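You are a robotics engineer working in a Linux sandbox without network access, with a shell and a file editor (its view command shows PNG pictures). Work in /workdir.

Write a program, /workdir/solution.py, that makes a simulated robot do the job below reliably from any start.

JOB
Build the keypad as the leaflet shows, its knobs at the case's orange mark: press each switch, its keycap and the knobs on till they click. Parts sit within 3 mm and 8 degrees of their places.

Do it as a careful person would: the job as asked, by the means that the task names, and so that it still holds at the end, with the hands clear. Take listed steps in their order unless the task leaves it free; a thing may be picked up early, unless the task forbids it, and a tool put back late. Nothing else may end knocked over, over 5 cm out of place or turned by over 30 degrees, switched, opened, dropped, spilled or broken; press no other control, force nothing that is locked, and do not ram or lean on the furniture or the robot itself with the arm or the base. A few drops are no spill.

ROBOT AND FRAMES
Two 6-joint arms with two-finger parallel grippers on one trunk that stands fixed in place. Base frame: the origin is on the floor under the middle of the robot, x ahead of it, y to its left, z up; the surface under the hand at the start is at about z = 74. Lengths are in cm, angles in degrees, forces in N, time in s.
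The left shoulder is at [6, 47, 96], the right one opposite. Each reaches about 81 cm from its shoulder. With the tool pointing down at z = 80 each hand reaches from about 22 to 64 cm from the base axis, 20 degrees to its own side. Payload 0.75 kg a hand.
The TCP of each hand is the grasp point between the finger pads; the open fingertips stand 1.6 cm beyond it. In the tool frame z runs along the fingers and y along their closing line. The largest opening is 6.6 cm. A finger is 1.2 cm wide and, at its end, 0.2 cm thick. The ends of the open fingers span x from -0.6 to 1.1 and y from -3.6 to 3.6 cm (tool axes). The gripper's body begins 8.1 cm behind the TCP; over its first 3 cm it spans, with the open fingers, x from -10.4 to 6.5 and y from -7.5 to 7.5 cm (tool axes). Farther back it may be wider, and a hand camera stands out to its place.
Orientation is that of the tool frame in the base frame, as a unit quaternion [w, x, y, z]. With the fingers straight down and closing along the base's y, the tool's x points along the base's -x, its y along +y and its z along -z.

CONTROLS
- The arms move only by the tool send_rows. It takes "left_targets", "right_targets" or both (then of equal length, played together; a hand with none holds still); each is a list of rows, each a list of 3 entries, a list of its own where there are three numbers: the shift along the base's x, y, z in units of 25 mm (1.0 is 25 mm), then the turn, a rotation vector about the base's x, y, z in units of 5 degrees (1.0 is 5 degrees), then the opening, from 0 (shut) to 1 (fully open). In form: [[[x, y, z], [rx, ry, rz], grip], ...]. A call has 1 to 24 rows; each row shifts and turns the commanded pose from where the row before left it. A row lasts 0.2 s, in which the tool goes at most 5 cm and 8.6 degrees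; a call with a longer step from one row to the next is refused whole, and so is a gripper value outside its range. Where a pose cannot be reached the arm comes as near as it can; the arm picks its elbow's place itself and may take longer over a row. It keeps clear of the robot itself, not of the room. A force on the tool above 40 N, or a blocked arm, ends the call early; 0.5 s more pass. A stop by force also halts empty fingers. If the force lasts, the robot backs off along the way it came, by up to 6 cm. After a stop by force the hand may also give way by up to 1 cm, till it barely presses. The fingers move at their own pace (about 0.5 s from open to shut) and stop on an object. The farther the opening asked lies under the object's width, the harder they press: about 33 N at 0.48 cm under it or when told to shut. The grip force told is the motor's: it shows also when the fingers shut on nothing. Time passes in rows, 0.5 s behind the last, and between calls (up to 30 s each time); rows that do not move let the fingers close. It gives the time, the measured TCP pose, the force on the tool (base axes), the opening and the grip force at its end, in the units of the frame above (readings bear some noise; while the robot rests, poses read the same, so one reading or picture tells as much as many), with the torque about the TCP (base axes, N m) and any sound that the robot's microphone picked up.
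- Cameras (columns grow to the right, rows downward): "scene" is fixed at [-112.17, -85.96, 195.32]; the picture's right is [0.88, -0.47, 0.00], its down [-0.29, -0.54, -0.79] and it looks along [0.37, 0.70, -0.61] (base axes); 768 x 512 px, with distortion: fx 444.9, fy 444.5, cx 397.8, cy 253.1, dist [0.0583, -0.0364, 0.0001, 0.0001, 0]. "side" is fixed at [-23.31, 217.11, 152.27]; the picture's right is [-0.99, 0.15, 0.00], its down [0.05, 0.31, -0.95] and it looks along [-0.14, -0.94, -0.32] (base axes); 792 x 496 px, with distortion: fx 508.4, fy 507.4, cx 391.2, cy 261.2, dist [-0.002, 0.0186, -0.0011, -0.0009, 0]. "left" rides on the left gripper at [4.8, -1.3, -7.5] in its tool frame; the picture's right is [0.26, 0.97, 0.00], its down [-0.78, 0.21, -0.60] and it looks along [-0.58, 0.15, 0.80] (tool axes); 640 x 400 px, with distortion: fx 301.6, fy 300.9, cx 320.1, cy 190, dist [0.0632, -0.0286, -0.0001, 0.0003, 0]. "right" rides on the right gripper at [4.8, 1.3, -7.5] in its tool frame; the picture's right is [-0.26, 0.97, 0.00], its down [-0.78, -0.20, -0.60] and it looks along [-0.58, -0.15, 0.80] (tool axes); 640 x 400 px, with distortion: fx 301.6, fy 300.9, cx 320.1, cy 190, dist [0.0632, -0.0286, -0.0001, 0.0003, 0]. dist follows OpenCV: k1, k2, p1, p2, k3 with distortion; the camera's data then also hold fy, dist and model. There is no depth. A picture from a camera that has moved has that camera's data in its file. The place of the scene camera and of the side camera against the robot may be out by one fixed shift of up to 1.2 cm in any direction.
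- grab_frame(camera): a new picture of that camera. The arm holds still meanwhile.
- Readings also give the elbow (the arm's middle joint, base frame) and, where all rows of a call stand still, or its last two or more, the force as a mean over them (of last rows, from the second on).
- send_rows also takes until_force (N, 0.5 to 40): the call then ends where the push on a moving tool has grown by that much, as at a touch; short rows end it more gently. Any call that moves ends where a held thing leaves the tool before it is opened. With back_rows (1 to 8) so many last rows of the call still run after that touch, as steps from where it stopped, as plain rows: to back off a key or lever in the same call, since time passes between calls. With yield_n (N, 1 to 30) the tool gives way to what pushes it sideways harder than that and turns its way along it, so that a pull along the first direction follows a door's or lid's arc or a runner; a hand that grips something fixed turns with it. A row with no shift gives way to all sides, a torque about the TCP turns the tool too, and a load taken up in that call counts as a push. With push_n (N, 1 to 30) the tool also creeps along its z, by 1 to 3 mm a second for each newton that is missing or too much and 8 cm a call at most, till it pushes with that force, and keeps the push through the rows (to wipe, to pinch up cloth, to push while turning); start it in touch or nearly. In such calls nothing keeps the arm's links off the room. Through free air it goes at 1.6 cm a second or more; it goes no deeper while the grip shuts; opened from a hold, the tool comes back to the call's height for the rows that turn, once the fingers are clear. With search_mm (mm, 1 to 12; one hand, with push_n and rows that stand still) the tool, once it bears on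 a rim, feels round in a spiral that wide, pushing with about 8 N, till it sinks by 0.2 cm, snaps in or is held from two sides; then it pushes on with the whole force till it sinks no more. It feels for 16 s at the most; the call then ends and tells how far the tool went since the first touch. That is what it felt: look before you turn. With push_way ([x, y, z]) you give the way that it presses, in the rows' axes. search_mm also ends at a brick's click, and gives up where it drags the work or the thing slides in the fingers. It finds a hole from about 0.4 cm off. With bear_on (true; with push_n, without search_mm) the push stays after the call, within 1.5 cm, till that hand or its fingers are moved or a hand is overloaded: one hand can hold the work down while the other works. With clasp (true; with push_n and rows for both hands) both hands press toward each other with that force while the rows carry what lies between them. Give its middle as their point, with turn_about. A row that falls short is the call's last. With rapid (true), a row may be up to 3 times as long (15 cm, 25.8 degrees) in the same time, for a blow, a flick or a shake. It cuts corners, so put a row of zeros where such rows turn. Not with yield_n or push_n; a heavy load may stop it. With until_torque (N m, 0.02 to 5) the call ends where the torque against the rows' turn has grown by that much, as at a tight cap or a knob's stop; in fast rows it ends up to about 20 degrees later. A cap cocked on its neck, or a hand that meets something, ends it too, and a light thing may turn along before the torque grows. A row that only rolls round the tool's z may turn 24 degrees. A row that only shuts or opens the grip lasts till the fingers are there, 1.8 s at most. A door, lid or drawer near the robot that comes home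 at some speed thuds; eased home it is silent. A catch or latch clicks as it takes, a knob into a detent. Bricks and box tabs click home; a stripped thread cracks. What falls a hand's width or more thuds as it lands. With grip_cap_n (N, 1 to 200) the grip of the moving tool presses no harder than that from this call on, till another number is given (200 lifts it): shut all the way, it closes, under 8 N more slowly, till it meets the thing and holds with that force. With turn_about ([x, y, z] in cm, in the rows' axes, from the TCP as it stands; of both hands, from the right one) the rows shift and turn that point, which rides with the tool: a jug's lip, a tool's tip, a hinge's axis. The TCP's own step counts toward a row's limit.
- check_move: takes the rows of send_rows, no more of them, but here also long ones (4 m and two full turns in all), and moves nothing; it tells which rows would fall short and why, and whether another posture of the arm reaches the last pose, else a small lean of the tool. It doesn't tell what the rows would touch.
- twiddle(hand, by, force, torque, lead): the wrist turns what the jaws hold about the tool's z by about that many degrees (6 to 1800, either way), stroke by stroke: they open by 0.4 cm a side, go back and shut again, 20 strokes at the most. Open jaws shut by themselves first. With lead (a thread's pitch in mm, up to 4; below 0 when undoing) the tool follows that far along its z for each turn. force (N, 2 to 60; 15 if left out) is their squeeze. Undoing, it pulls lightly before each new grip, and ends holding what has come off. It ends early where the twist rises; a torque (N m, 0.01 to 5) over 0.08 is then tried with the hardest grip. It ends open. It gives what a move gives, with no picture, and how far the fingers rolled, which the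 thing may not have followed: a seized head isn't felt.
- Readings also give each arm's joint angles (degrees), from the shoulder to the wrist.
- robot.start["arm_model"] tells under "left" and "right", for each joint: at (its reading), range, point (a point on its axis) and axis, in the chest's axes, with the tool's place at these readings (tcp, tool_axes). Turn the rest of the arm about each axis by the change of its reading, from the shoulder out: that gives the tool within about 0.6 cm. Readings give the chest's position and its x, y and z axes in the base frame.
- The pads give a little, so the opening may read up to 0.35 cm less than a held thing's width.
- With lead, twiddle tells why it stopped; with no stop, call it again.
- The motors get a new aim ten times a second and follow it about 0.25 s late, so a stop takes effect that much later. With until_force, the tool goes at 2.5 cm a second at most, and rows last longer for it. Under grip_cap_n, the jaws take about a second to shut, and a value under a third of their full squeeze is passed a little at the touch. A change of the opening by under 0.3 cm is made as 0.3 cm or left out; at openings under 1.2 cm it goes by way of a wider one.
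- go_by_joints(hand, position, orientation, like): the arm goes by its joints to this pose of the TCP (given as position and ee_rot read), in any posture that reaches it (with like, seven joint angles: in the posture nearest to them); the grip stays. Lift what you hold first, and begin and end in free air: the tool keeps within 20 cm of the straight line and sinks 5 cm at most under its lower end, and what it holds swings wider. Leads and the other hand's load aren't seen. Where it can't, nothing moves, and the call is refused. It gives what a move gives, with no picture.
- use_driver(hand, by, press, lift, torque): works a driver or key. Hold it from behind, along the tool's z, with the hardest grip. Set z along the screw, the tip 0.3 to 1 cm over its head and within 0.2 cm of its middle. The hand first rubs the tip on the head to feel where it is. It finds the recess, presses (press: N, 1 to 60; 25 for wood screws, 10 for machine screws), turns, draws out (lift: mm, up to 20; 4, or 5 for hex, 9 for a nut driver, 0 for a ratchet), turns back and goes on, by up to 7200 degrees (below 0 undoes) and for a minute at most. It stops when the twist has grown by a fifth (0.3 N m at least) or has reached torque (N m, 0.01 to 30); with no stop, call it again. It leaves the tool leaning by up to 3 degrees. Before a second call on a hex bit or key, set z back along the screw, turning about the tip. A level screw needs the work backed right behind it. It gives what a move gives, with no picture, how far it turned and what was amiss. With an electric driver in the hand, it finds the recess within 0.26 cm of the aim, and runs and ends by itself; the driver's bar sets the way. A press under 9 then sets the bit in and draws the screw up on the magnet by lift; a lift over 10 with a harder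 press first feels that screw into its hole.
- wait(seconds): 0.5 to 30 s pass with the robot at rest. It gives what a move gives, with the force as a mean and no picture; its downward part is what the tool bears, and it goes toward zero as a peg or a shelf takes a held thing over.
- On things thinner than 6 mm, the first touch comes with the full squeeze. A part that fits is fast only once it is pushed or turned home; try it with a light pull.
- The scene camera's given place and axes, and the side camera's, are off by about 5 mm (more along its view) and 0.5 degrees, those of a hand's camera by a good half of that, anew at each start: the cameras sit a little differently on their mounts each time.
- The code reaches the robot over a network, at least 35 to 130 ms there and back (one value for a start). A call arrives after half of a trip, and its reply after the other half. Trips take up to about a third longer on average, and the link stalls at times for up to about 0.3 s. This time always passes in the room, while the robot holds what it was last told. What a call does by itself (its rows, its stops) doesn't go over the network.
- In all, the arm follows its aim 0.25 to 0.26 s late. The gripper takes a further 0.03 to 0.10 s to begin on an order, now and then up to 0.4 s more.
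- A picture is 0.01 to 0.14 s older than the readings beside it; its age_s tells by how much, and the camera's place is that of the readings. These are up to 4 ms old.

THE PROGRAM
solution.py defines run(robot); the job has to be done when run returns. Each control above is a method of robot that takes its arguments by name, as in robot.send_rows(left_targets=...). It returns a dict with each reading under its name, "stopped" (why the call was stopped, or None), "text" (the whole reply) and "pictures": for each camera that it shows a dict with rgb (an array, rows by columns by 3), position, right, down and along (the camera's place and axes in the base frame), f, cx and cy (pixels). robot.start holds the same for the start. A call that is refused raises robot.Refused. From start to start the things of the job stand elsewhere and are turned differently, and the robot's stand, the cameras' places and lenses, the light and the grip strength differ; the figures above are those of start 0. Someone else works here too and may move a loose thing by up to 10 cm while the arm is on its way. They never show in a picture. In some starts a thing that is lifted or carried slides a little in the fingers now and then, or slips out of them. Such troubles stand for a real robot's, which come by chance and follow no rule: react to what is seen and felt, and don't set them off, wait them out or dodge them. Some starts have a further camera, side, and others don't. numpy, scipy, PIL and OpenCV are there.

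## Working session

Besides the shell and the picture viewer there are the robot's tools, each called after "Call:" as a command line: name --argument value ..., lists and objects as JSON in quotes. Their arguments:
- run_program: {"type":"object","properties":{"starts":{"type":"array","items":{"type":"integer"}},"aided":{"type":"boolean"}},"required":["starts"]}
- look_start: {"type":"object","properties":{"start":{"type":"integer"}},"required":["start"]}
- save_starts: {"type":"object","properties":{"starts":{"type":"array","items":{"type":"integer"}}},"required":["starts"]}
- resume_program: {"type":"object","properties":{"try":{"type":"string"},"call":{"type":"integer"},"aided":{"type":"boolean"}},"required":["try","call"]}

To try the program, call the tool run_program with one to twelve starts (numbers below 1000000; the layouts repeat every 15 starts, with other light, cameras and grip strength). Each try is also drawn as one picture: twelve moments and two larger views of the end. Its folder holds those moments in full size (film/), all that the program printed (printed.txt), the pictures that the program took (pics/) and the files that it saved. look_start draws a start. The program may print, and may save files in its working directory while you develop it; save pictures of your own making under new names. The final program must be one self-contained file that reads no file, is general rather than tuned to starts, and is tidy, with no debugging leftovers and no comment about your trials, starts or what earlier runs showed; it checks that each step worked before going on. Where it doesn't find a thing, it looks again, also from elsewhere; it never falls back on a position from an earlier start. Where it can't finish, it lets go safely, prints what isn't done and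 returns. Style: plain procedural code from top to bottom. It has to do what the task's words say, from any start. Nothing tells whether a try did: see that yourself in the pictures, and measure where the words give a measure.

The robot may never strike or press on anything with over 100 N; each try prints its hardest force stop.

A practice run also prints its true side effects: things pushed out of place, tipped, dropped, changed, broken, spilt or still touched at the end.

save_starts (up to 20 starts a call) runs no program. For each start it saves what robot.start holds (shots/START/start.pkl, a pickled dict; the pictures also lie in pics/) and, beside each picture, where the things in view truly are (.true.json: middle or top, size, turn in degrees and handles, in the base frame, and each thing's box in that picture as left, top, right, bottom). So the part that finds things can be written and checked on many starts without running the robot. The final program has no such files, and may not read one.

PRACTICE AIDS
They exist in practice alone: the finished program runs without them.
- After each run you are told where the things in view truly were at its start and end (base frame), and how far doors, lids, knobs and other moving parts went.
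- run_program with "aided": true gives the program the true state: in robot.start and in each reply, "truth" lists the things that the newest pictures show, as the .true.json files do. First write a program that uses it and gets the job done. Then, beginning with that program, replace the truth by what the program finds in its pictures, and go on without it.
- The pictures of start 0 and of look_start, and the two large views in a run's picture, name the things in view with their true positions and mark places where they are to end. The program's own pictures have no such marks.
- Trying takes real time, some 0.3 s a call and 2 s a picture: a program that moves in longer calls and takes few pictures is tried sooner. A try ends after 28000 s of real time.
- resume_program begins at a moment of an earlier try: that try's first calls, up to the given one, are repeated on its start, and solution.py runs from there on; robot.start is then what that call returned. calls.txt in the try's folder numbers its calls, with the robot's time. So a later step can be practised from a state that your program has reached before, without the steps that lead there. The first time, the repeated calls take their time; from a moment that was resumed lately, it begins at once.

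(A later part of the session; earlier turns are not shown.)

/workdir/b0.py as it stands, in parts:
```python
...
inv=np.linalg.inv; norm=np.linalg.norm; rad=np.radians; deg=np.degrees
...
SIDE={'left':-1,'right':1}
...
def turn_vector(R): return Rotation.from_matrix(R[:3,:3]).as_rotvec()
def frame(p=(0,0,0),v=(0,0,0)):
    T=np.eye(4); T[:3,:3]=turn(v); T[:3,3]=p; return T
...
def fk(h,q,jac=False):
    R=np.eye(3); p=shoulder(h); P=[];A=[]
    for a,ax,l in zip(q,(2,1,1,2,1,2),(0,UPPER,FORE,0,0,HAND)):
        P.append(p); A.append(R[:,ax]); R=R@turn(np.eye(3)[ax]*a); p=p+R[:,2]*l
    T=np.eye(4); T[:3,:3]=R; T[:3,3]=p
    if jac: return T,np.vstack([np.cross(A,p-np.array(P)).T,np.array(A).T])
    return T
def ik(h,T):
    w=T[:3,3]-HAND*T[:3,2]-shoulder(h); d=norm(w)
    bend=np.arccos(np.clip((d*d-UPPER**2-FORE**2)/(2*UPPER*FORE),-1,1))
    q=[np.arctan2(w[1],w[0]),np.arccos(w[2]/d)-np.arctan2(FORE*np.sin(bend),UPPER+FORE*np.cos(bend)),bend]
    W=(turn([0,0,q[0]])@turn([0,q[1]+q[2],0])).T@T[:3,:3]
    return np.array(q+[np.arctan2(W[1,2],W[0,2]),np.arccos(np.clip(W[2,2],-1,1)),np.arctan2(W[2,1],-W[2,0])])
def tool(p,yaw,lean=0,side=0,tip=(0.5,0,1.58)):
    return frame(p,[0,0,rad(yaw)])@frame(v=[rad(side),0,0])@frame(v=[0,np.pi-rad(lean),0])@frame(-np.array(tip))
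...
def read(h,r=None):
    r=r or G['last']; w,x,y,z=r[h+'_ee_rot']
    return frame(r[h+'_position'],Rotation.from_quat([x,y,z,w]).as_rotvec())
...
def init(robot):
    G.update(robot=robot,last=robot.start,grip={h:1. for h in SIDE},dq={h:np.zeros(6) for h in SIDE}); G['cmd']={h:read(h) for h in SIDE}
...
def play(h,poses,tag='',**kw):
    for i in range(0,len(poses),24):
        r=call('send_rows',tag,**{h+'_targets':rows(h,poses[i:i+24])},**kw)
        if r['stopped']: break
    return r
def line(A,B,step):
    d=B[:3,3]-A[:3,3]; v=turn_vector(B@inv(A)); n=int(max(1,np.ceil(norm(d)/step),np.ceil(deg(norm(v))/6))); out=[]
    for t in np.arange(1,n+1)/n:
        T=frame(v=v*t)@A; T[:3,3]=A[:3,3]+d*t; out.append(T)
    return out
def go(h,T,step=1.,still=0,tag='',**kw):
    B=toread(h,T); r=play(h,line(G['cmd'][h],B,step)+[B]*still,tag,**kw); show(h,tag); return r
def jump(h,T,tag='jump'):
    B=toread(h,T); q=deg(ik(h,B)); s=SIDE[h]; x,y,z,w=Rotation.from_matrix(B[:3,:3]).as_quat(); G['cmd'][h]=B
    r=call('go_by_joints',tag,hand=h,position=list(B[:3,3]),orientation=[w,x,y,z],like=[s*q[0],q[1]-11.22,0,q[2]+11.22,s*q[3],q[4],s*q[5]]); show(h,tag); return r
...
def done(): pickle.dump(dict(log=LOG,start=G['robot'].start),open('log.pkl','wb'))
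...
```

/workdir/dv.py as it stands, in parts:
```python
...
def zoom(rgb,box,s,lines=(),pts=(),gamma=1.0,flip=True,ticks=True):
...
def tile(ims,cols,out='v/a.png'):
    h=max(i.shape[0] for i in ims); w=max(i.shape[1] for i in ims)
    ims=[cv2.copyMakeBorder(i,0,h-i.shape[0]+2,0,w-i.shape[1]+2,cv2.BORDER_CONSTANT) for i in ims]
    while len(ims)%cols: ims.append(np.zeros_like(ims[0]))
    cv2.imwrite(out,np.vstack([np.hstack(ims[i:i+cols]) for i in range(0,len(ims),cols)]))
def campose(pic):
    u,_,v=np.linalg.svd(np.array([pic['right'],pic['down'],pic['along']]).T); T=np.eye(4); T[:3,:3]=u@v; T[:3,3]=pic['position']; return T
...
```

View /workdir/runs/009_start0/film.png

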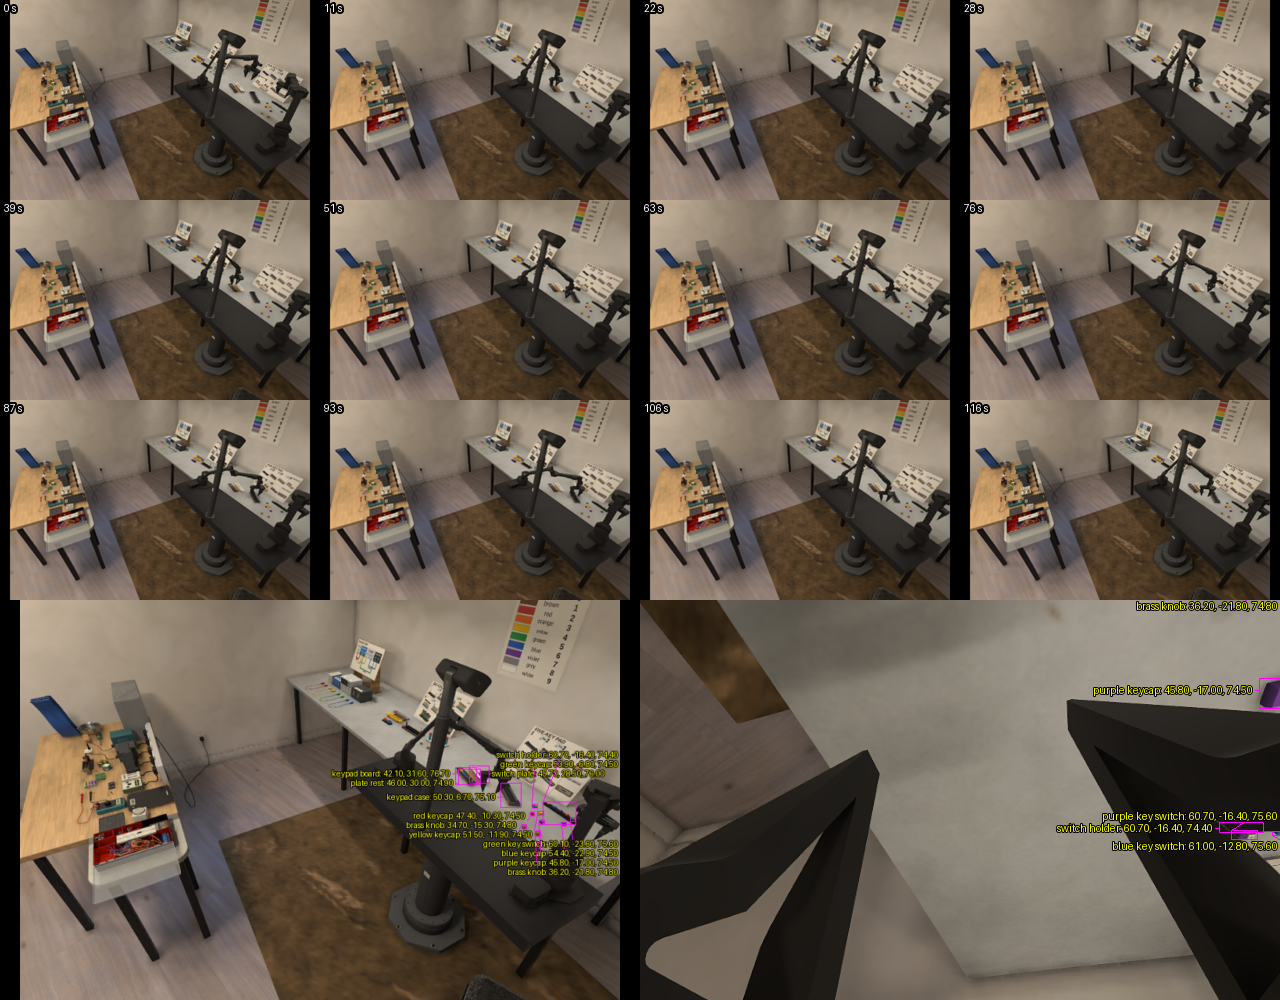

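```bash
cd /workdir; cat > lg.py <<'E'
import pickle,glob,sys,cv2,numpy as np
from dv import tile,zoom
def load(run):
    d=pickle.load(open(sorted(glob.glob(f'runs/{run}*/log.pkl'))[0],'rb')); last=d['start']; P=[]
    for i,e in enumerate(d['log']):
        if e['name']=='grab_frame': h=e['kw']['camera']; P.append(dict(i=i,h=h,pic=e['r']['pictures'][h],r=last,tag=e.get('tag'),truth=e['r'].get('truth')))
        elif 'left_position' in e['r']: last=e['r']
    return d,P
if __name__=='__main__':
    d,P=load(sys.argv[1]); ids=eval(sys.argv[2]); box=eval(sys.argv[3]) if len(sys.argv)>3 else (0,0,640,400); cols=int(sys.argv[4]) if len(sys.argv)>4 else 3
    ims=[zoom(P[i]['pic']['rgb'],box,1500/cols/(box[2]-box[0]),gamma=.7,ticks=False) for i in ids]
    for i,im in zip(ids,ims): cv2.putText(im,str(i),(5,20),0,.6,(0,255,255),2)
    tile(ims,cols,sys.argv[5] if len(sys.argv)>5 else 'v/a.png')
E
python lg.py 009_start0 "[0,2,3,4,5,6]"; python lg.py 009_start22 "[0,2,3,4,5,6,7,8,9]" "(160,60,480,300)" 3 v/b.png
```

```text
Traceback (most recent call last):
  File "/workdir/lg.py", line 11, in <module>
    ims=[zoom(P[i]['pic']['rgb'],box,1500/cols/(box[2]-box[0]),gamma=.7,ticks=False) for i in ids]
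              ~^^^
IndexError: list index out of range
```

View /workdir/v/a.png

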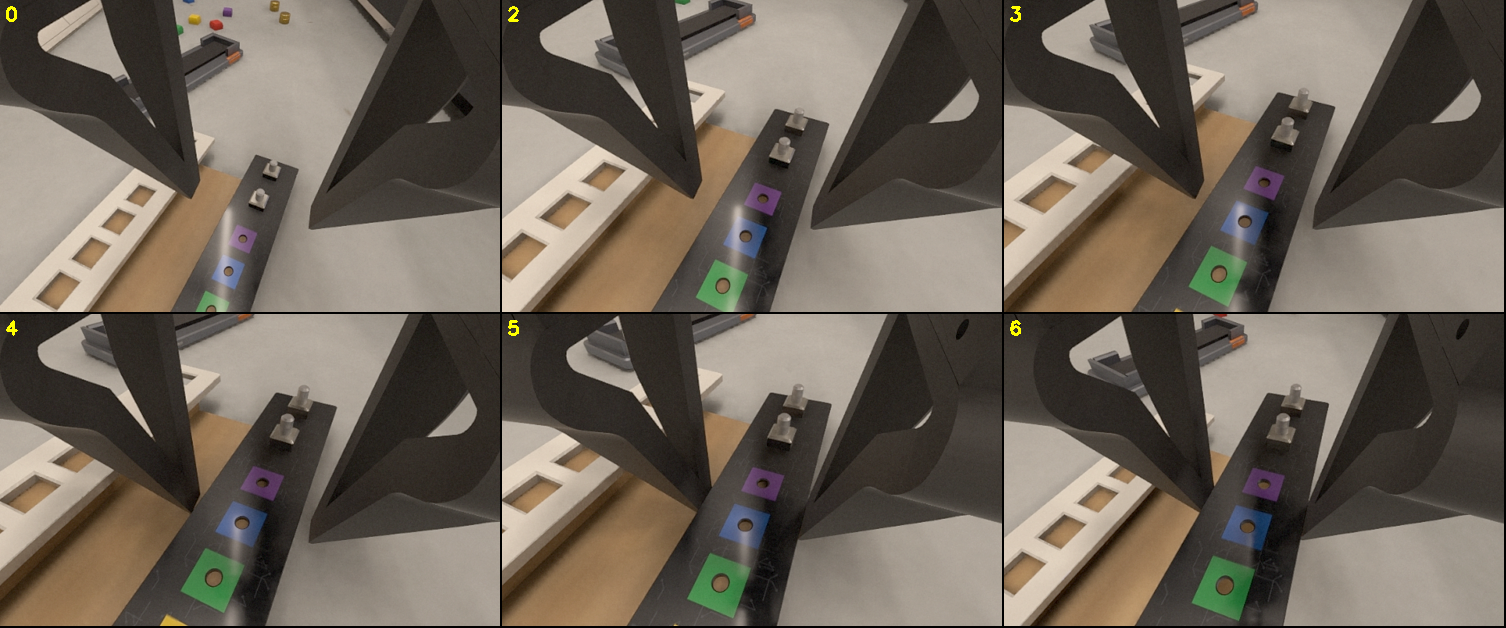

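View /workdir/v/b.png

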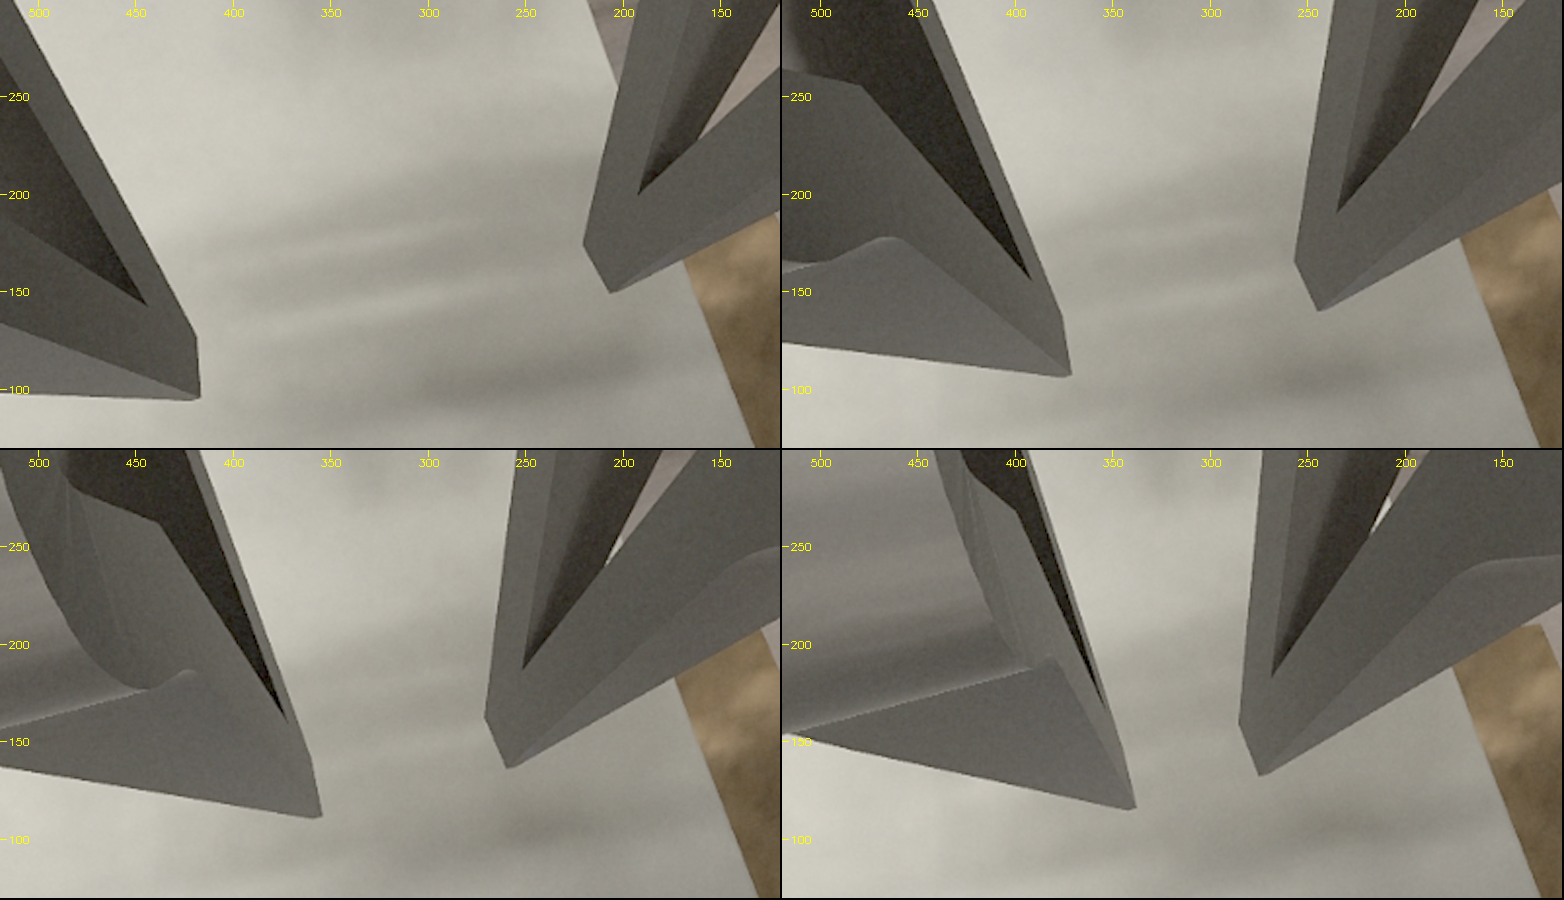

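```bash
cd /workdir; python lg.py 009_start22 "[0,2,3,4,5,7]" "(160,60,480,260)" 3 v/b.png; python -c "
from lg import *
from b0 import *
from dv import campose
d,P=load('009_start0')
for e in d['log']:
    if e['r'].get('stopped'): print(e['r']['stopped'])
for run in('009_start0','009_start22'):
  d,P=load(run); h=P[0]['h']
  M=inv(read(h,d['start']))@campose(d['start']['pictures'][h])
  for p in P:
    C=campose(p['pic'])@inv(M); nx=d['log'][min(p['i']+1,len(d['log'])-1)]
    print(p['i'],C[:3,3]-read(h,p['r'])[:3,3],deg(turn_vector(C@inv(read(h,p['r'])))),p['pic']['age_s'], (C[:3,3]-read(h,nx['r'])[:3,3],nx['r']['time_s']-p['r']['time_s']) if nx['name']=='wait' else '')
"
```

```text
stopped in row 7 (left hand): the force on the tool changed by as much as was asked; the commanded pose now lies on the row's line, as far along as the tool got
stopped in row 6 (left hand): the force on the tool passed its limit at 40 N (the readings are from after the stop); the commanded pose is now the measured one
3 [-0.11  0.12 -0.  ] [ 0.03  0.04 -0.13] 0.103 (array([-0.1 ,  0.11, -0.01]), 1.2000000000000002)
5 [-0.11  0.12 -0.  ] [ 0.02  0.03 -0.11] 0.106 (array([-0.1 ,  0.11, -0.01]), 1.2999999999999998)
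12 [-0.11  0.11 -0.01] [-0.01 -0.   -0.07] 0.105 (array([-0.13,  0.14, -0.02]), 1.1999999999999993)
18 [-0.12  0.11 -0.01] [-0.08  0.08 -0.08] 0.129 
27 [-0.13  0.13 -0.02] [ 0.04  0.03 -0.05] 0.112 
29 [-0.14  0.12 -0.02] [ 0.03  0.09 -0.05] 0.103 
31 [-0.15  0.12  0.01] [-0.03 -0.01  0.  ] 0.109 
60 [-0.17  0.22 -0.21] [ 0.04  0.19 -0.03] 0.118 
65 [-0.11  0.16 -0.01] [ 0.05  0.04 -0.1 ] 0.115 
70 [-0.08  0.14  0.04] [-0.05  0.04 -0.1 ] 0.104 
72 [-0.11  0.15 -0.  ] [-0.11 -0.   -0.01] 0.129 
74 [-0.18  0.21  0.  ] [ 0.08  0.13 -0.02] 0.118 
76 [-0.11  0.13  0.  ] [ 0.03  0.06 -0.05] 0.131 
84 [-0.11  0.18 -0.  ] [-0.01 -0.01 -0.13] 0.113 
8 [-0.03  0.01  0.03] [ 0.    0.05 -0.01] 0.02 
13 [0.03 0.02 0.03] [-0.    0.14 -0.09] 0.034 
18 [0.02 0.02 0.02] [ 0.02  0.09 -0.1 ] 0.02 
20 [0.02 0.04 0.05] [-0.06  0.08 -0.02] 0.028 
22 [ 0.01 -0.05  0.02] [-0.06  0.13 -0.02] 0.035 
29 [0.03 0.02 0.02] [ 0.02  0.14 -0.13] 0.048 
32 [-0.01  0.01  0.01] [-0.07  0.05 -0.15] 0.043 
37 [0.04 0.03 0.03] [-0.14  0.13 -0.1 ] 0.028 
45 [0.03 0.03 0.05] [-0.08  0.07 -0.04] 0.02 
```

View /workdir/v/b.png

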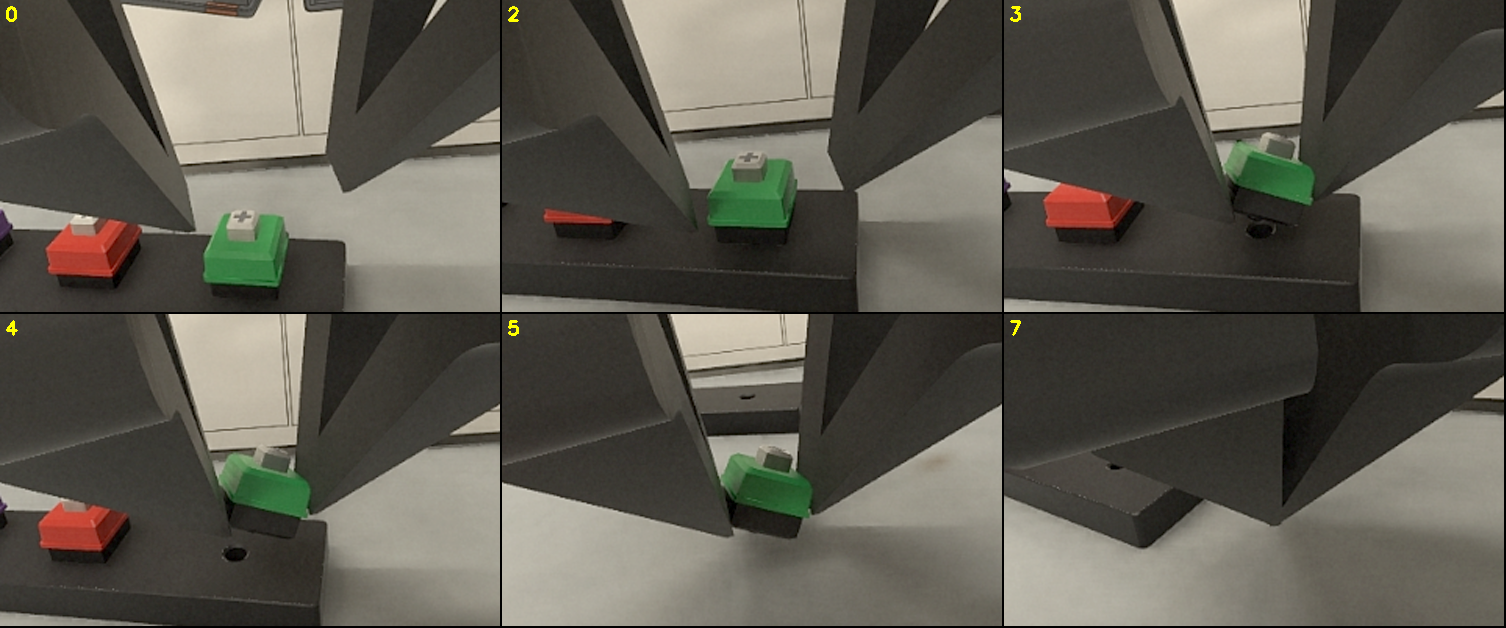

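```bash
cd /workdir; cat > exp.py <<'E'
def run(robot):
    init(robot)
    try: main(robot)
    finally: done()
def main(robot):
    rng=np.random.default_rng(0)
    jump('left',tool([35,40,90],0)); h='right'
    for k,(T,dither) in enumerate(((tool([34,-3,80],60),0),(tool([34,-3,80],60),1),(tool([50,-5,80],200,-25),1),(tool([35,-22,80],60),1))):
        jump(h,frame([0,0,5])@T); go(h,T,.4); q0=ik(h,T)
        c=rad([0,-1.1,-.3,0,0,0]); b=rad([.2,1.1,.5,.25,.3,.3]); A=rad([.3,.5,.5,.4,.4,.6])
        for i in range(45):
            q=ik(h,read(h)); s=np.sign(q0-q+rng.normal(0,1,6)*A); a=s*(b*.7+A*rng.uniform(0,1.3,6))*(rng.random(6)<.6)
            n=(2,4)[i%2]
            prof=[.6]+[1]*n+[0]
            play(h,[fk(h,q+c+a*f+rad([0,0,0,0,0,.55*dither*(-1)**j])) for j,f in enumerate(prof)],('pulse',k,n,q,a))
        go(h,frame([0,0,8])@T)
E
cat b0.py exp.py > solution.py
```

```text
(no output)
```

Call:
run_program --starts '[1,22]'

```text
start 1: the program ran to its end; ended at 333 s after 193 calls; force stops 0; side effects: none; picture: runs/010_start1/film.png
truly, at the start (base frame, cm): keypad case middle [55.5, 2.9, 75.1], turned -140.0 degrees; keypad board middle [56.4, 24.7, 76.7], turned -84.0 degrees; switch plate middle [64.3, 25.5, 76.0], turned -84.0 degrees; red key switch middle [57.1, -30.3, 75.6], turned -102.0 degrees; green key switch middle [56.4, -33.8, 75.6], turned -102.0 degrees; purple key switch middle [57.9, -26.8, 75.6], turned -102.0 degrees; red keycap middle [57.8, -12.5, 74.5], turned 160.0 degrees; yellow keycap middle [45.5, -19.6, 74.5], turned -68.0 degrees; green keycap middle [52.5, -10.1, 74.5], turned -111.0 degrees; purple keycap middle [42.7, -25.4, 74.5], turned -96.0 degrees; brass knob middle [30.7,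 -15.4, 74.8], turned -44.0 degrees; brass knob middle [47.1, -26.3, 74.8], turned 28.0 degrees; switch holder middle [57.9, -26.8, 74.4], turned -102.0 degrees; plate rest middle [60.4, 25.1, 74.9], turned -84.0 degrees
truly, at the end (base frame, cm): keypad case middle [55.5, 2.9, 75.1], turned -140.0 degrees; keypad board middle [56.4, 24.7, 76.7], turned -84.0 degrees; switch plate middle [64.3, 25.5, 76.0], turned -84.0 degrees; red key switch middle [57.1, -30.3, 75.6], turned -102.0 degrees; green key switch middle [56.4, -33.8, 75.6], turned -102.0 degrees; blue key switch middle [58.6, -23.2, 75.6], turned -102.0 degrees; red keycap middle [57.8, -12.5, 74.5], turned 160.0 degrees; yellow keycap middle [45.5, -19.6, 74.5], turned -68.0 degrees; green keycap middle [59.5, -7.9, 74.5], turned -101.0 degrees; purple keycap middle [42.7, -25.4, 74.5], turned -96.0 degrees; brass knob middle [30.7, -15.4, 74.8], turned -44.0 degrees; brass knob middle [47.1, -26.3, 74.8], turned 28.0 degrees; switch holder middle [57.9, -26.8, 74.4], turned -102.0 degrees; gold thumb nut middle [46.0, 65.0, 74.6], turned -90.0 degrees; lithium cell middle [53.8, 62.3, 77.6], turned -90.0 degrees; plate rest middle [60.4, 25.1, 74.9], turned -84.0 degrees
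jump     t2.5 tip [34.84 39.93 89.21] cmd-read q [ 0.24 -1.66  0.17 -0.08 -0.18  0.4 ] F [12.3, -3.0, -2.0] w 6.6 0.0  
jump     t4.2 tip [33.74 -3.6  84.35] cmd-read q [ 0.12 -0.09 -1.17 -0.02 -0.02 -0.28] F [-9.6, -14.7, 1.0] w 6.6 0.0  
         t7.4 tip [33.95 -3.18 79.79] cmd-read q [ 0.02 -0.05 -0.33  0.11  0.08 -0.18] F [3.2, 3.7, 5.0] w 6.6 0.1  {"right joints allow a turn about the tool's z of": [170.0, -170.0]}
         t84.6 tip [33.87 -3.77 85.11] cmd-read q [ 0.31 -3.14 -0.1   0.06 -0.39  0.35] F [-0.1, -2.7, -7.1] w 6.6 0.1  {"right joints allow a turn about the tool's z of": [170.0, -170.0]}
jump     t85.5 tip [33.99 -3.35 83.84] cmd-read q [ 0.14 -1.36  0.15  0.14 -0.28  0.2 ] F [6.5, 10.2, 1.4] w 6.6 0.1  
         t88.8 tip [34.05 -3.14 79.82] cmd-read q [ 0.11 -0.28  0.15  0.05 -0.29  0.19] F [3.2, 3.7, 4.6] w 6.6 0.0  {"right joints allow a turn about the tool's z of": [170.0, -170.0]}
         t166.4 tip [33.66 -3.63 85.22] cmd-read q [ 0.03 -2.64 -0.79  0.06  0.3   0.17] F [-1.4, -2.3, -7.3] w 6.6 0.0  {"right joints allow a turn about the tool's z of": [170.0, -170.0]}
jump     t169.1 tip [49.77 -4.94 84.54] cmd-read q [-0.18 -0.43  0.03 -0.12 -0.15 -0.23] F [2.4, 4.4, 4.4] w 6.6 0.2  
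         t172.4 tip [49.72 -5.06 79.57] cmd-read q [-0.11 -0.28 -0.16 -0.29 -0.18  0.44] F [-0.3, -0.6, 4.5] w 6.6 0.1  {"right joints allow a turn about the tool's z of": [310.0, -30.0]}
         t250.1 tip [49.34 -5.63 84.54] cmd-read q [-0.08 -2.65 -1.13  0.13  0.29 -0.03] F [-1.8, -2.5, -8.3] w 6.6 0.0  {"right joints allow a turn about the tool's z of": [320.0, -30.0]}
jump     t252.5 tip [ 34.81 -22.05  83.66] cmd-read q [-0.19 -2.29  0.45  0.12 -0.04  0.25] F [9.6, 10.0, -5.3] w 6.6 0.0  
         t255.8 tip [ 34.93 -22.01  80.  ] cmd-read q [-0.13 -0.25  0.42  0.15 -0.77 -0.07] F [1.2, 2.5, 5.1] w 6.6 0.0  {"right joints allow a turn about the tool's z of": [190.0, -150.0]}
         t332.9 tip [ 34.45 -22.62  86.32] cmd-read q [ 0.11 -1.86 -1.01  0.11  0.29  0.47] F [-2.3, -0.5, -9.2] w 6.6 0.0  {"right joints allow a turn about the tool's z of": [190.0, -150.0]}

start 22: the program ran to its end; ended at 333 s after 193 calls; force stops 0; side effects: none; picture: runs/010_start22/film.png
truly, at the start (base frame, cm): keypad case middle [51.0, 18.0, 75.1], turned 89.0 degrees; keypad board middle [46.5, 42.3, 76.7], turned -97.0 degrees; switch plate middle [54.4, 41.4, 76.0], turned -97.0 degrees; red key switch middle [58.1, -2.1, 75.6], turned -96.0 degrees; yellow key switch middle [59.2, 8.6, 75.6], turned -96.0 degrees; green key switch middle [57.7, -5.7, 75.6], turned -96.0 degrees; blue key switch middle [58.8, 5.0, 75.6], turned -96.0 degrees; purple key switch middle [58.5, 1.4, 75.6], turned -96.0 degrees; red keycap middle [45.1, -2.9, 74.5], turned -95.0 degrees; yellow keycap middle [36.6, -9.8, 74.5], turned -40.0 degrees; green keycap middle [40.6, 4.8, 74.5], turned 72.0 degrees; blue keycap middle [53.4, -15.4, 74.5], turned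 144.0 degrees; purple keycap middle [40.9, -6.4, 74.5], turned -128.0 degrees; brass knob middle [31.3, -3.7, 74.8], turned -163.0 degrees; brass knob middle [43.6, -10.5, 74.8], turned 12.0 degrees; switch holder middle [58.5, 1.4, 74.4], turned -96.0 degrees
truly, at the end (base frame, cm): keypad case middle [51.0, 18.0, 75.1], turned 89.0 degrees; keypad board middle [46.5, 42.3, 76.7], turned -97.0 degrees; switch plate middle [54.4, 41.4, 76.0], turned -97.0 degrees; red key switch middle [58.1, -2.1, 75.6], turned -96.0 degrees; yellow key switch middle [59.2, 8.6, 75.6], turned -96.0 degrees; green key switch middle [57.7, -5.7, 75.6], turned -96.0 degrees; blue key switch middle [58.8, 5.0, 75.6], turned -96.0 degrees; purple key switch middle [58.5, 1.4, 75.6], turned -96.0 degrees; red keycap middle [45.1, -2.9, 74.5], turned -95.0 degrees; yellow keycap middle [36.6, -9.8, 74.5], turned -40.0 degrees; green keycap middle [40.6, 4.8, 74.5], turned 72.0 degrees; blue keycap middle [53.4, -15.4, 74.5], turned 144.0 degrees; purple keycap middle [40.9, -6.4, 74.5], turned -128.0 degrees; brass knob middle [31.3, -3.7, 74.8], turned -163.0 degrees; brass knob middle [43.6, -10.5, 74.8], turned 12.0 degrees; plate rest middle [50.4, 41.9, 74.9], turned -97.0 degrees
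jump     t1.7 tip [34.9  39.91 89.14] cmd-read q [ 0.2  -2.07  0.48  0.01 -0.41  0.3 ] F [13.3, -3.6, -0.8] w 6.59 0.1  
jump     t3.3 tip [33.83 -3.09 84.75] cmd-read q [-0.08 -0.32  0.06 -0.07 -0.36 -0.06] F [0.9, 1.1, 4.2] w 6.59 0.0  
         t6.6 tip [33.85 -3.2  79.78] cmd-read q [-0.01 -0.07 -0.32 -0.01 -0.12 -0.01] F [2.3, 3.3, 4.8] w 6.59 0.1  {"right joints allow a turn about the tool's z of": [170.0, -170.0]}
         t83.7 tip [33.67 -3.8  85.19] cmd-read q [ 0.08 -2.52 -1.09  0.21  0.27  0.03] F [0.1, -0.7, -6.7] w 6.59 0.2  {"right joints allow a turn about the tool's z of": [170.0, -170.0]}
jump     t84.7 tip [34.02 -3.21 84.48] cmd-read q [ 0.04 -0.83  0.47  0.25 -0.66 -0.12] F [3.7, 4.5, 4.7] w 6.59 0.0  
         t88.0 tip [33.99 -3.15 79.94] cmd-read q [-0.01 -0.26  0.35  0.21 -0.71 -0.09] F [2.3, 2.9, 5.7] w 6.59 0.0  {"right joints allow a turn about the tool's z of": [170.0, -170.0]}
         t165.5 tip [33.66 -3.71 85.17] cmd-read q [ 0.09 -2.74 -0.72  0.05  0.07 -0.02] F [0.8, -0.4, -7.2] w 6.59 0.1  {"right joints allow a turn about the tool's z of": [170.0, -170.0]}
jump     t168.2 tip [49.74 -5.04 84.41] cmd-read q [-0.09 -0.44 -0.13 -0.3  -0.13 -0.18] F [2.5, 3.4, 5.0] w 6.59 0.1  
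         t171.4 tip [49.76 -5.09 79.65] cmd-read q [-0.02 -0.22 -0.05 -0.54 -0.37  0.37] F [2.3, 1.9, 4.6] w 6.59 0.0  {"right joints allow a turn about the tool's z of": [310.0, -30.0]}
         t249.4 tip [49.36 -5.43 84.56] cmd-read q [-0.16 -2.99 -0.43 -0.1  -0.09  0.57] F [-0.2, 0.0, -7.6] w 6.59 0.0  {"right joints allow a turn about the tool's z of": [320.0, -30.0]}
jump     t251.9 tip [ 34.74 -22.16  83.58] cmd-read q [-0.27 -2.23  0.14  0.39  0.15  0.02] F [9.4, 8.9, -5.2] w 6.59 0.1  
         t255.2 tip [ 34.94 -22.    79.98] cmd-read q [-0.22 -0.18  0.25  0.36 -0.48 -0.2 ] F [1.3, 1.2, 5.6] w 6.59 0.0  {"right joints allow a turn about the tool's z of": [190.0, -150.0]}
         t332.5 tip [ 34.31 -22.21  86.24] cmd-read q [-0.29 -2.24 -0.61 -0.32  0.22  0.29] F [-0.8, 0.4, -8.1] w 6.59 0.1  {"right joints allow a turn about the tool's z of": [190.0, -150.0]}
```

```bash
cd /workdir; cat >> lg.py <<'E'
def scatter(sets,title='',size=(370,280),xr=None,yr=None):
    im=np.full((size[1],size[0],3),255,np.uint8); X=np.concatenate([s[0] for s in sets]); Y=np.concatenate([s[1] for s in sets])
    xr=xr or(X.min(),X.max()); yr=yr or(Y.min(),Y.max())
    f=lambda x,y:(int(30+(x-xr[0])/(xr[1]-xr[0])*(size[0]-40)),int(size[1]-20-(y-yr[0])/(yr[1]-yr[0])*(size[1]-30)))
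    def ticks(r):
        s=10**np.floor(np.log10((r[1]-r[0])/3)); s*=[m for m in(1,2,5,10) if (r[1]-r[0])/s/m<10][0]; return np.arange(np.ceil(r[0]/s),r[1]/s)*s
    for t in ticks(xr): cv2.line(im,f(t,yr[0]),f(t,yr[1]),(215,)*3); cv2.putText(im,'%g'%round(t,4),(f(t,0)[0]-10,size[1]-5),0,.35,(0,0,0))
    for t in ticks(yr): cv2.line(im,f(xr[0],t),f(xr[1],t),(215,)*3); cv2.putText(im,'%g'%round(t,4),(0,f(0,t)[1]+4),0,.35,(0,0,0))
    for s,c in zip(sets,[(0,0,255),(255,0,0),(0,160,0),(0,0,0),(255,0,255),(0,160,255),(160,160,0),(120,120,120)]*4):
        for x,y in zip(s[0],s[1]): cv2.circle(im,f(x,y),2,c,-1)
    cv2.putText(im,title,(40,15),0,.45,(0,0,0)); return im
E
cat > an2.py <<'E'
from lg import *
from b0 import *
D=[]
for run in('010_start1','010_start22'):
    d,P=load(run)
    for e in d['log']:
        if e['tag'] and e['tag'][0]=='pulse':
            _,k,n,q,a=e['tag']; r=e['r']; q1=ik('right',read('right',r)); J=fk('right',q1,1)[1]
            D.append(np.r_[k,n,deg(a),deg(q1-q),deg(ik('right',e['cmd']['right'])-q1),J.T@np.r_[np.array(r['right_ft_force'])/100,r['right_torque']]])
D=np.array(D); ims=[]
for j in range(6): ims.append(scatter([(D[D[:,0]==k,2+j],D[D[:,0]==k,8+j]) for k in range(4)],'dq vs amp %d'%j))
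for j in range(6): ims.append(scatter([(D[D[:,0]==k,14+j],D[D[:,0]==k,20+j]) for k in range(4)],'tau vs lead %d'%j))
tile(ims,4)
E
python an2.py
```

```text
(no output)
```

View /workdir/v/a.png

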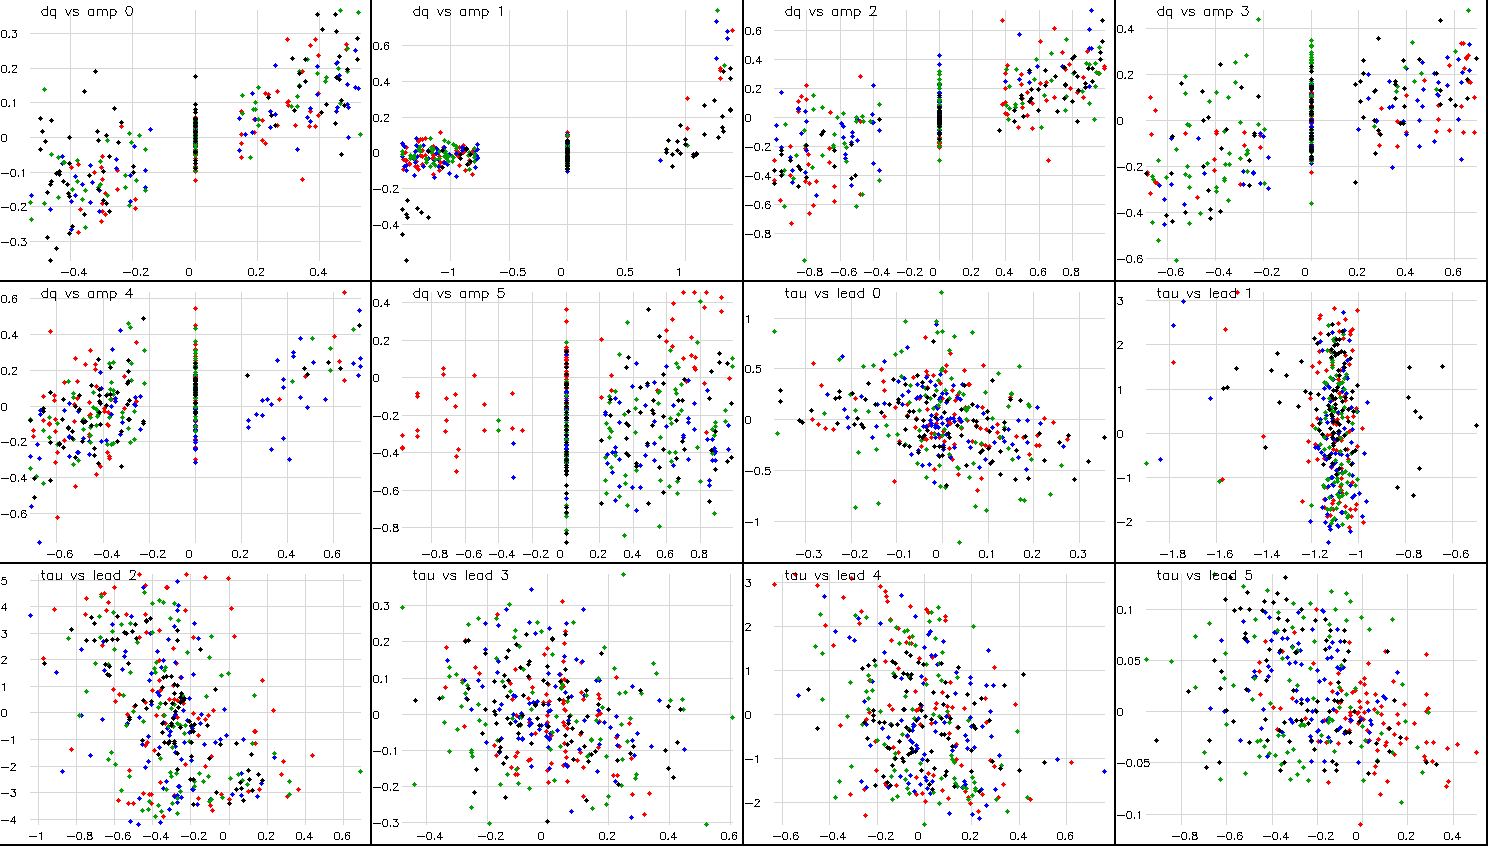

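```bash
cd /workdir; cat > an2.py <<'E'
from lg import *
from b0 import *
D=[];N=[]
def jq(r,h='right'):
    a=r[h+'_joint angles']; s=SIDE[h]; return rad([s*a[0],a[1]+11.22,a[3]-11.22,s*a[4],a[5],s*a[6]])
def fuse(r,h='right'):
    q=jq(r,h); T,J=fk(h,q,1); B=read(h,r); W=np.r_[[1/.007]*3,[1/rad(.06)]*3]
    e=np.r_[B[:3,3]-T[:3,3],turn_vector(B@inv(T))]; N.append(np.r_[e[:3],deg(e[3:])])
    return q+np.linalg.lstsq(np.vstack([J*W[:,None],np.eye(6)/rad(.035)]),np.r_[e*W,np.zeros(6)],rcond=None)[0]
for run in('010_start1','010_start22'):
    d,P=load(run)
    for e0,e in zip(d['log'],d['log'][1:]):
        if e['tag'] and e['tag'][0]=='pulse':
            _,k,n,q,a=e['tag']; r=e['r']; q0=fuse(e0['r']); q1=fuse(r); J=fk('right',q1,1)[1]
            D.append(np.r_[k,n,deg(a+q-q0),deg(q1-q0),deg(ik('right',e['cmd']['right'])-q1),J.T@np.r_[np.array(r['right_ft_force'])/100,r['right_torque']]])
print(np.mean(N,0)*10,np.std(N,0)*10); print(r['right_position'],r['right_ee_rot'],r['right_joint angles'],r['right_elbow'])
D=np.array(D); ims=[]
for j in range(6): ims.append(scatter([(D[D[:,0]==k,2+j],D[D[:,0]==k,8+j]) for k in range(4)],'dq vs amp %d'%j))
for j in range(6): ims.append(scatter([(D[D[:,1]==k,2+j],D[D[:,1]==k,20+j]) for k in(2,4)],'tau vs amp %d'%j))
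tile(ims,4)
print(D[:24,1:14])
E
python an2.py
```

```text
[ 0.    0.05 -0.06  0.33 -0.06 -0.45] [0.28 0.28 0.31 0.62 0.67 0.61]
[34.06, -21.33, 81.47] [-0.017, -0.595, 0.804, 0.0] [42.4, 21.6, 0.0, 110.9, 0.2, 49.5, -30.8] [18.29, -35.8, 121.72]
[[ 2.    0.   -1.31  0.13  0.66 -0.16  0.16 -0.02 -0.    0.09  0.23 -0.11  0.14]
 [ 4.   -0.01  0.96 -0.89  0.05 -0.7  -0.7   0.03  0.07 -0.18 -0.01 -0.35 -0.31]
 [ 2.   -0.37  0.   -0.01  0.63  0.03  0.73 -0.12 -0.   -0.04  0.07  0.26  0.32]
 [ 4.   -0.25 -0.03  0.46  0.35 -0.06  0.18 -0.13 -0.    0.32  0.01  0.01  0.07]
 [ 2.   -0.01 -0.05  0.79  0.03 -0.11 -0.05  0.04  0.03  0.2   0.04  0.09  0.12]
 [ 4.    0.47  1.28 -0.62  0.06  0.58 -0.01  0.24  0.52 -0.31  0.06  0.37  0.09]
 [ 2.   -0.01 -0.88 -0.76 -0.19 -0.16 -0.55 -0.05  0.01 -0.2  -0.09 -0.   -0.  ]
 [ 4.   -0.3  -0.07 -0.63 -0.68 -0.16 -0.63 -0.24 -0.05 -0.42  0.09  0.03 -0.39]
 [ 2.    0.39 -0.92 -0.86 -0.67  0.06  0.02  0.24  0.03 -0.47 -0.08  0.11  0.1 ]
 [ 4.   -0.    0.01 -0.02  0.01 -0.61 -0.71 -0.02  0.   -0.   -0.02 -0.1  -0.  ]
 [ 2.   -0.36 -0.88 -0.03 -0.03 -0.23 -0.93 -0.21 -0.   -0.05 -0.    0.27 -0.3 ]
 [ 4.    0.01 -1.03  0.72 -0.02 -0.29  0.04 -0.01 -0.03  0.04 -0.    0.33 -0.  ]
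 [ 2.    0.39 -1.1   0.02 -0.54 -0.4   0.79  0.01 -0.01 -0.03 -0.01  0.    0.  ]
 [ 4.    0.02  1.24  0.86 -0.06 -0.14 -0.19 -0.07  0.36  0.55  0.1  -0.01 -0.22]
 [ 2.    0.28 -1.29  0.51 -0.04 -0.02  0.64  0.11 -0.02  0.11  0.   -0.1   0.22]
 [ 4.    0.04 -1.17  0.13  0.55 -0.62 -0.78 -0.   -0.06 -0.01  0.14 -0.22 -0.2 ]
 [ 2.   -0.01 -1.25  0.07 -0.6  -0.1  -0.01 -0.02 -0.02 -0.17 -0.21  0.43  0.02]
 [ 4.   -0.18 -0.04  0.6  -0.02 -0.74 -0.56 -0.16  0.03 -0.02 -0.01 -0.03 -0.33]
 [ 2.    0.12 -0.92  0.1   0.09 -0.13 -0.08  0.01 -0.01 -0.08  0.    0.04  0.  ]
 [ 4.   -0.03 -1.17 -0.77  0.08 -0.42  0.69 -0.03 -0.02  0.21  0.09 -0.29 -0.09]
 [ 2.    0.02 -1.09  0.66  0.24 -0.65 -0.65 -0.03 -0.02  0.46  0.   -0.54 -0.2 ]
 [ 4.    0.   -0.06 -0.68 -0.01  0.47  0.78  0.02  0.02 -0.19 -0.01  0.22  0.2 ]
 [ 2.    0.02  0.01 -0.91 -0.06  0.03  0.05 -0.01  0.04 -0.79  0.06  0.18 -0.08]
 [ 4.   -0.03 -1.16  0.03  0.1  -0.65 -0.01 -0.02 -0.02 -0.    0.05 -0.09 -0.11]]
```

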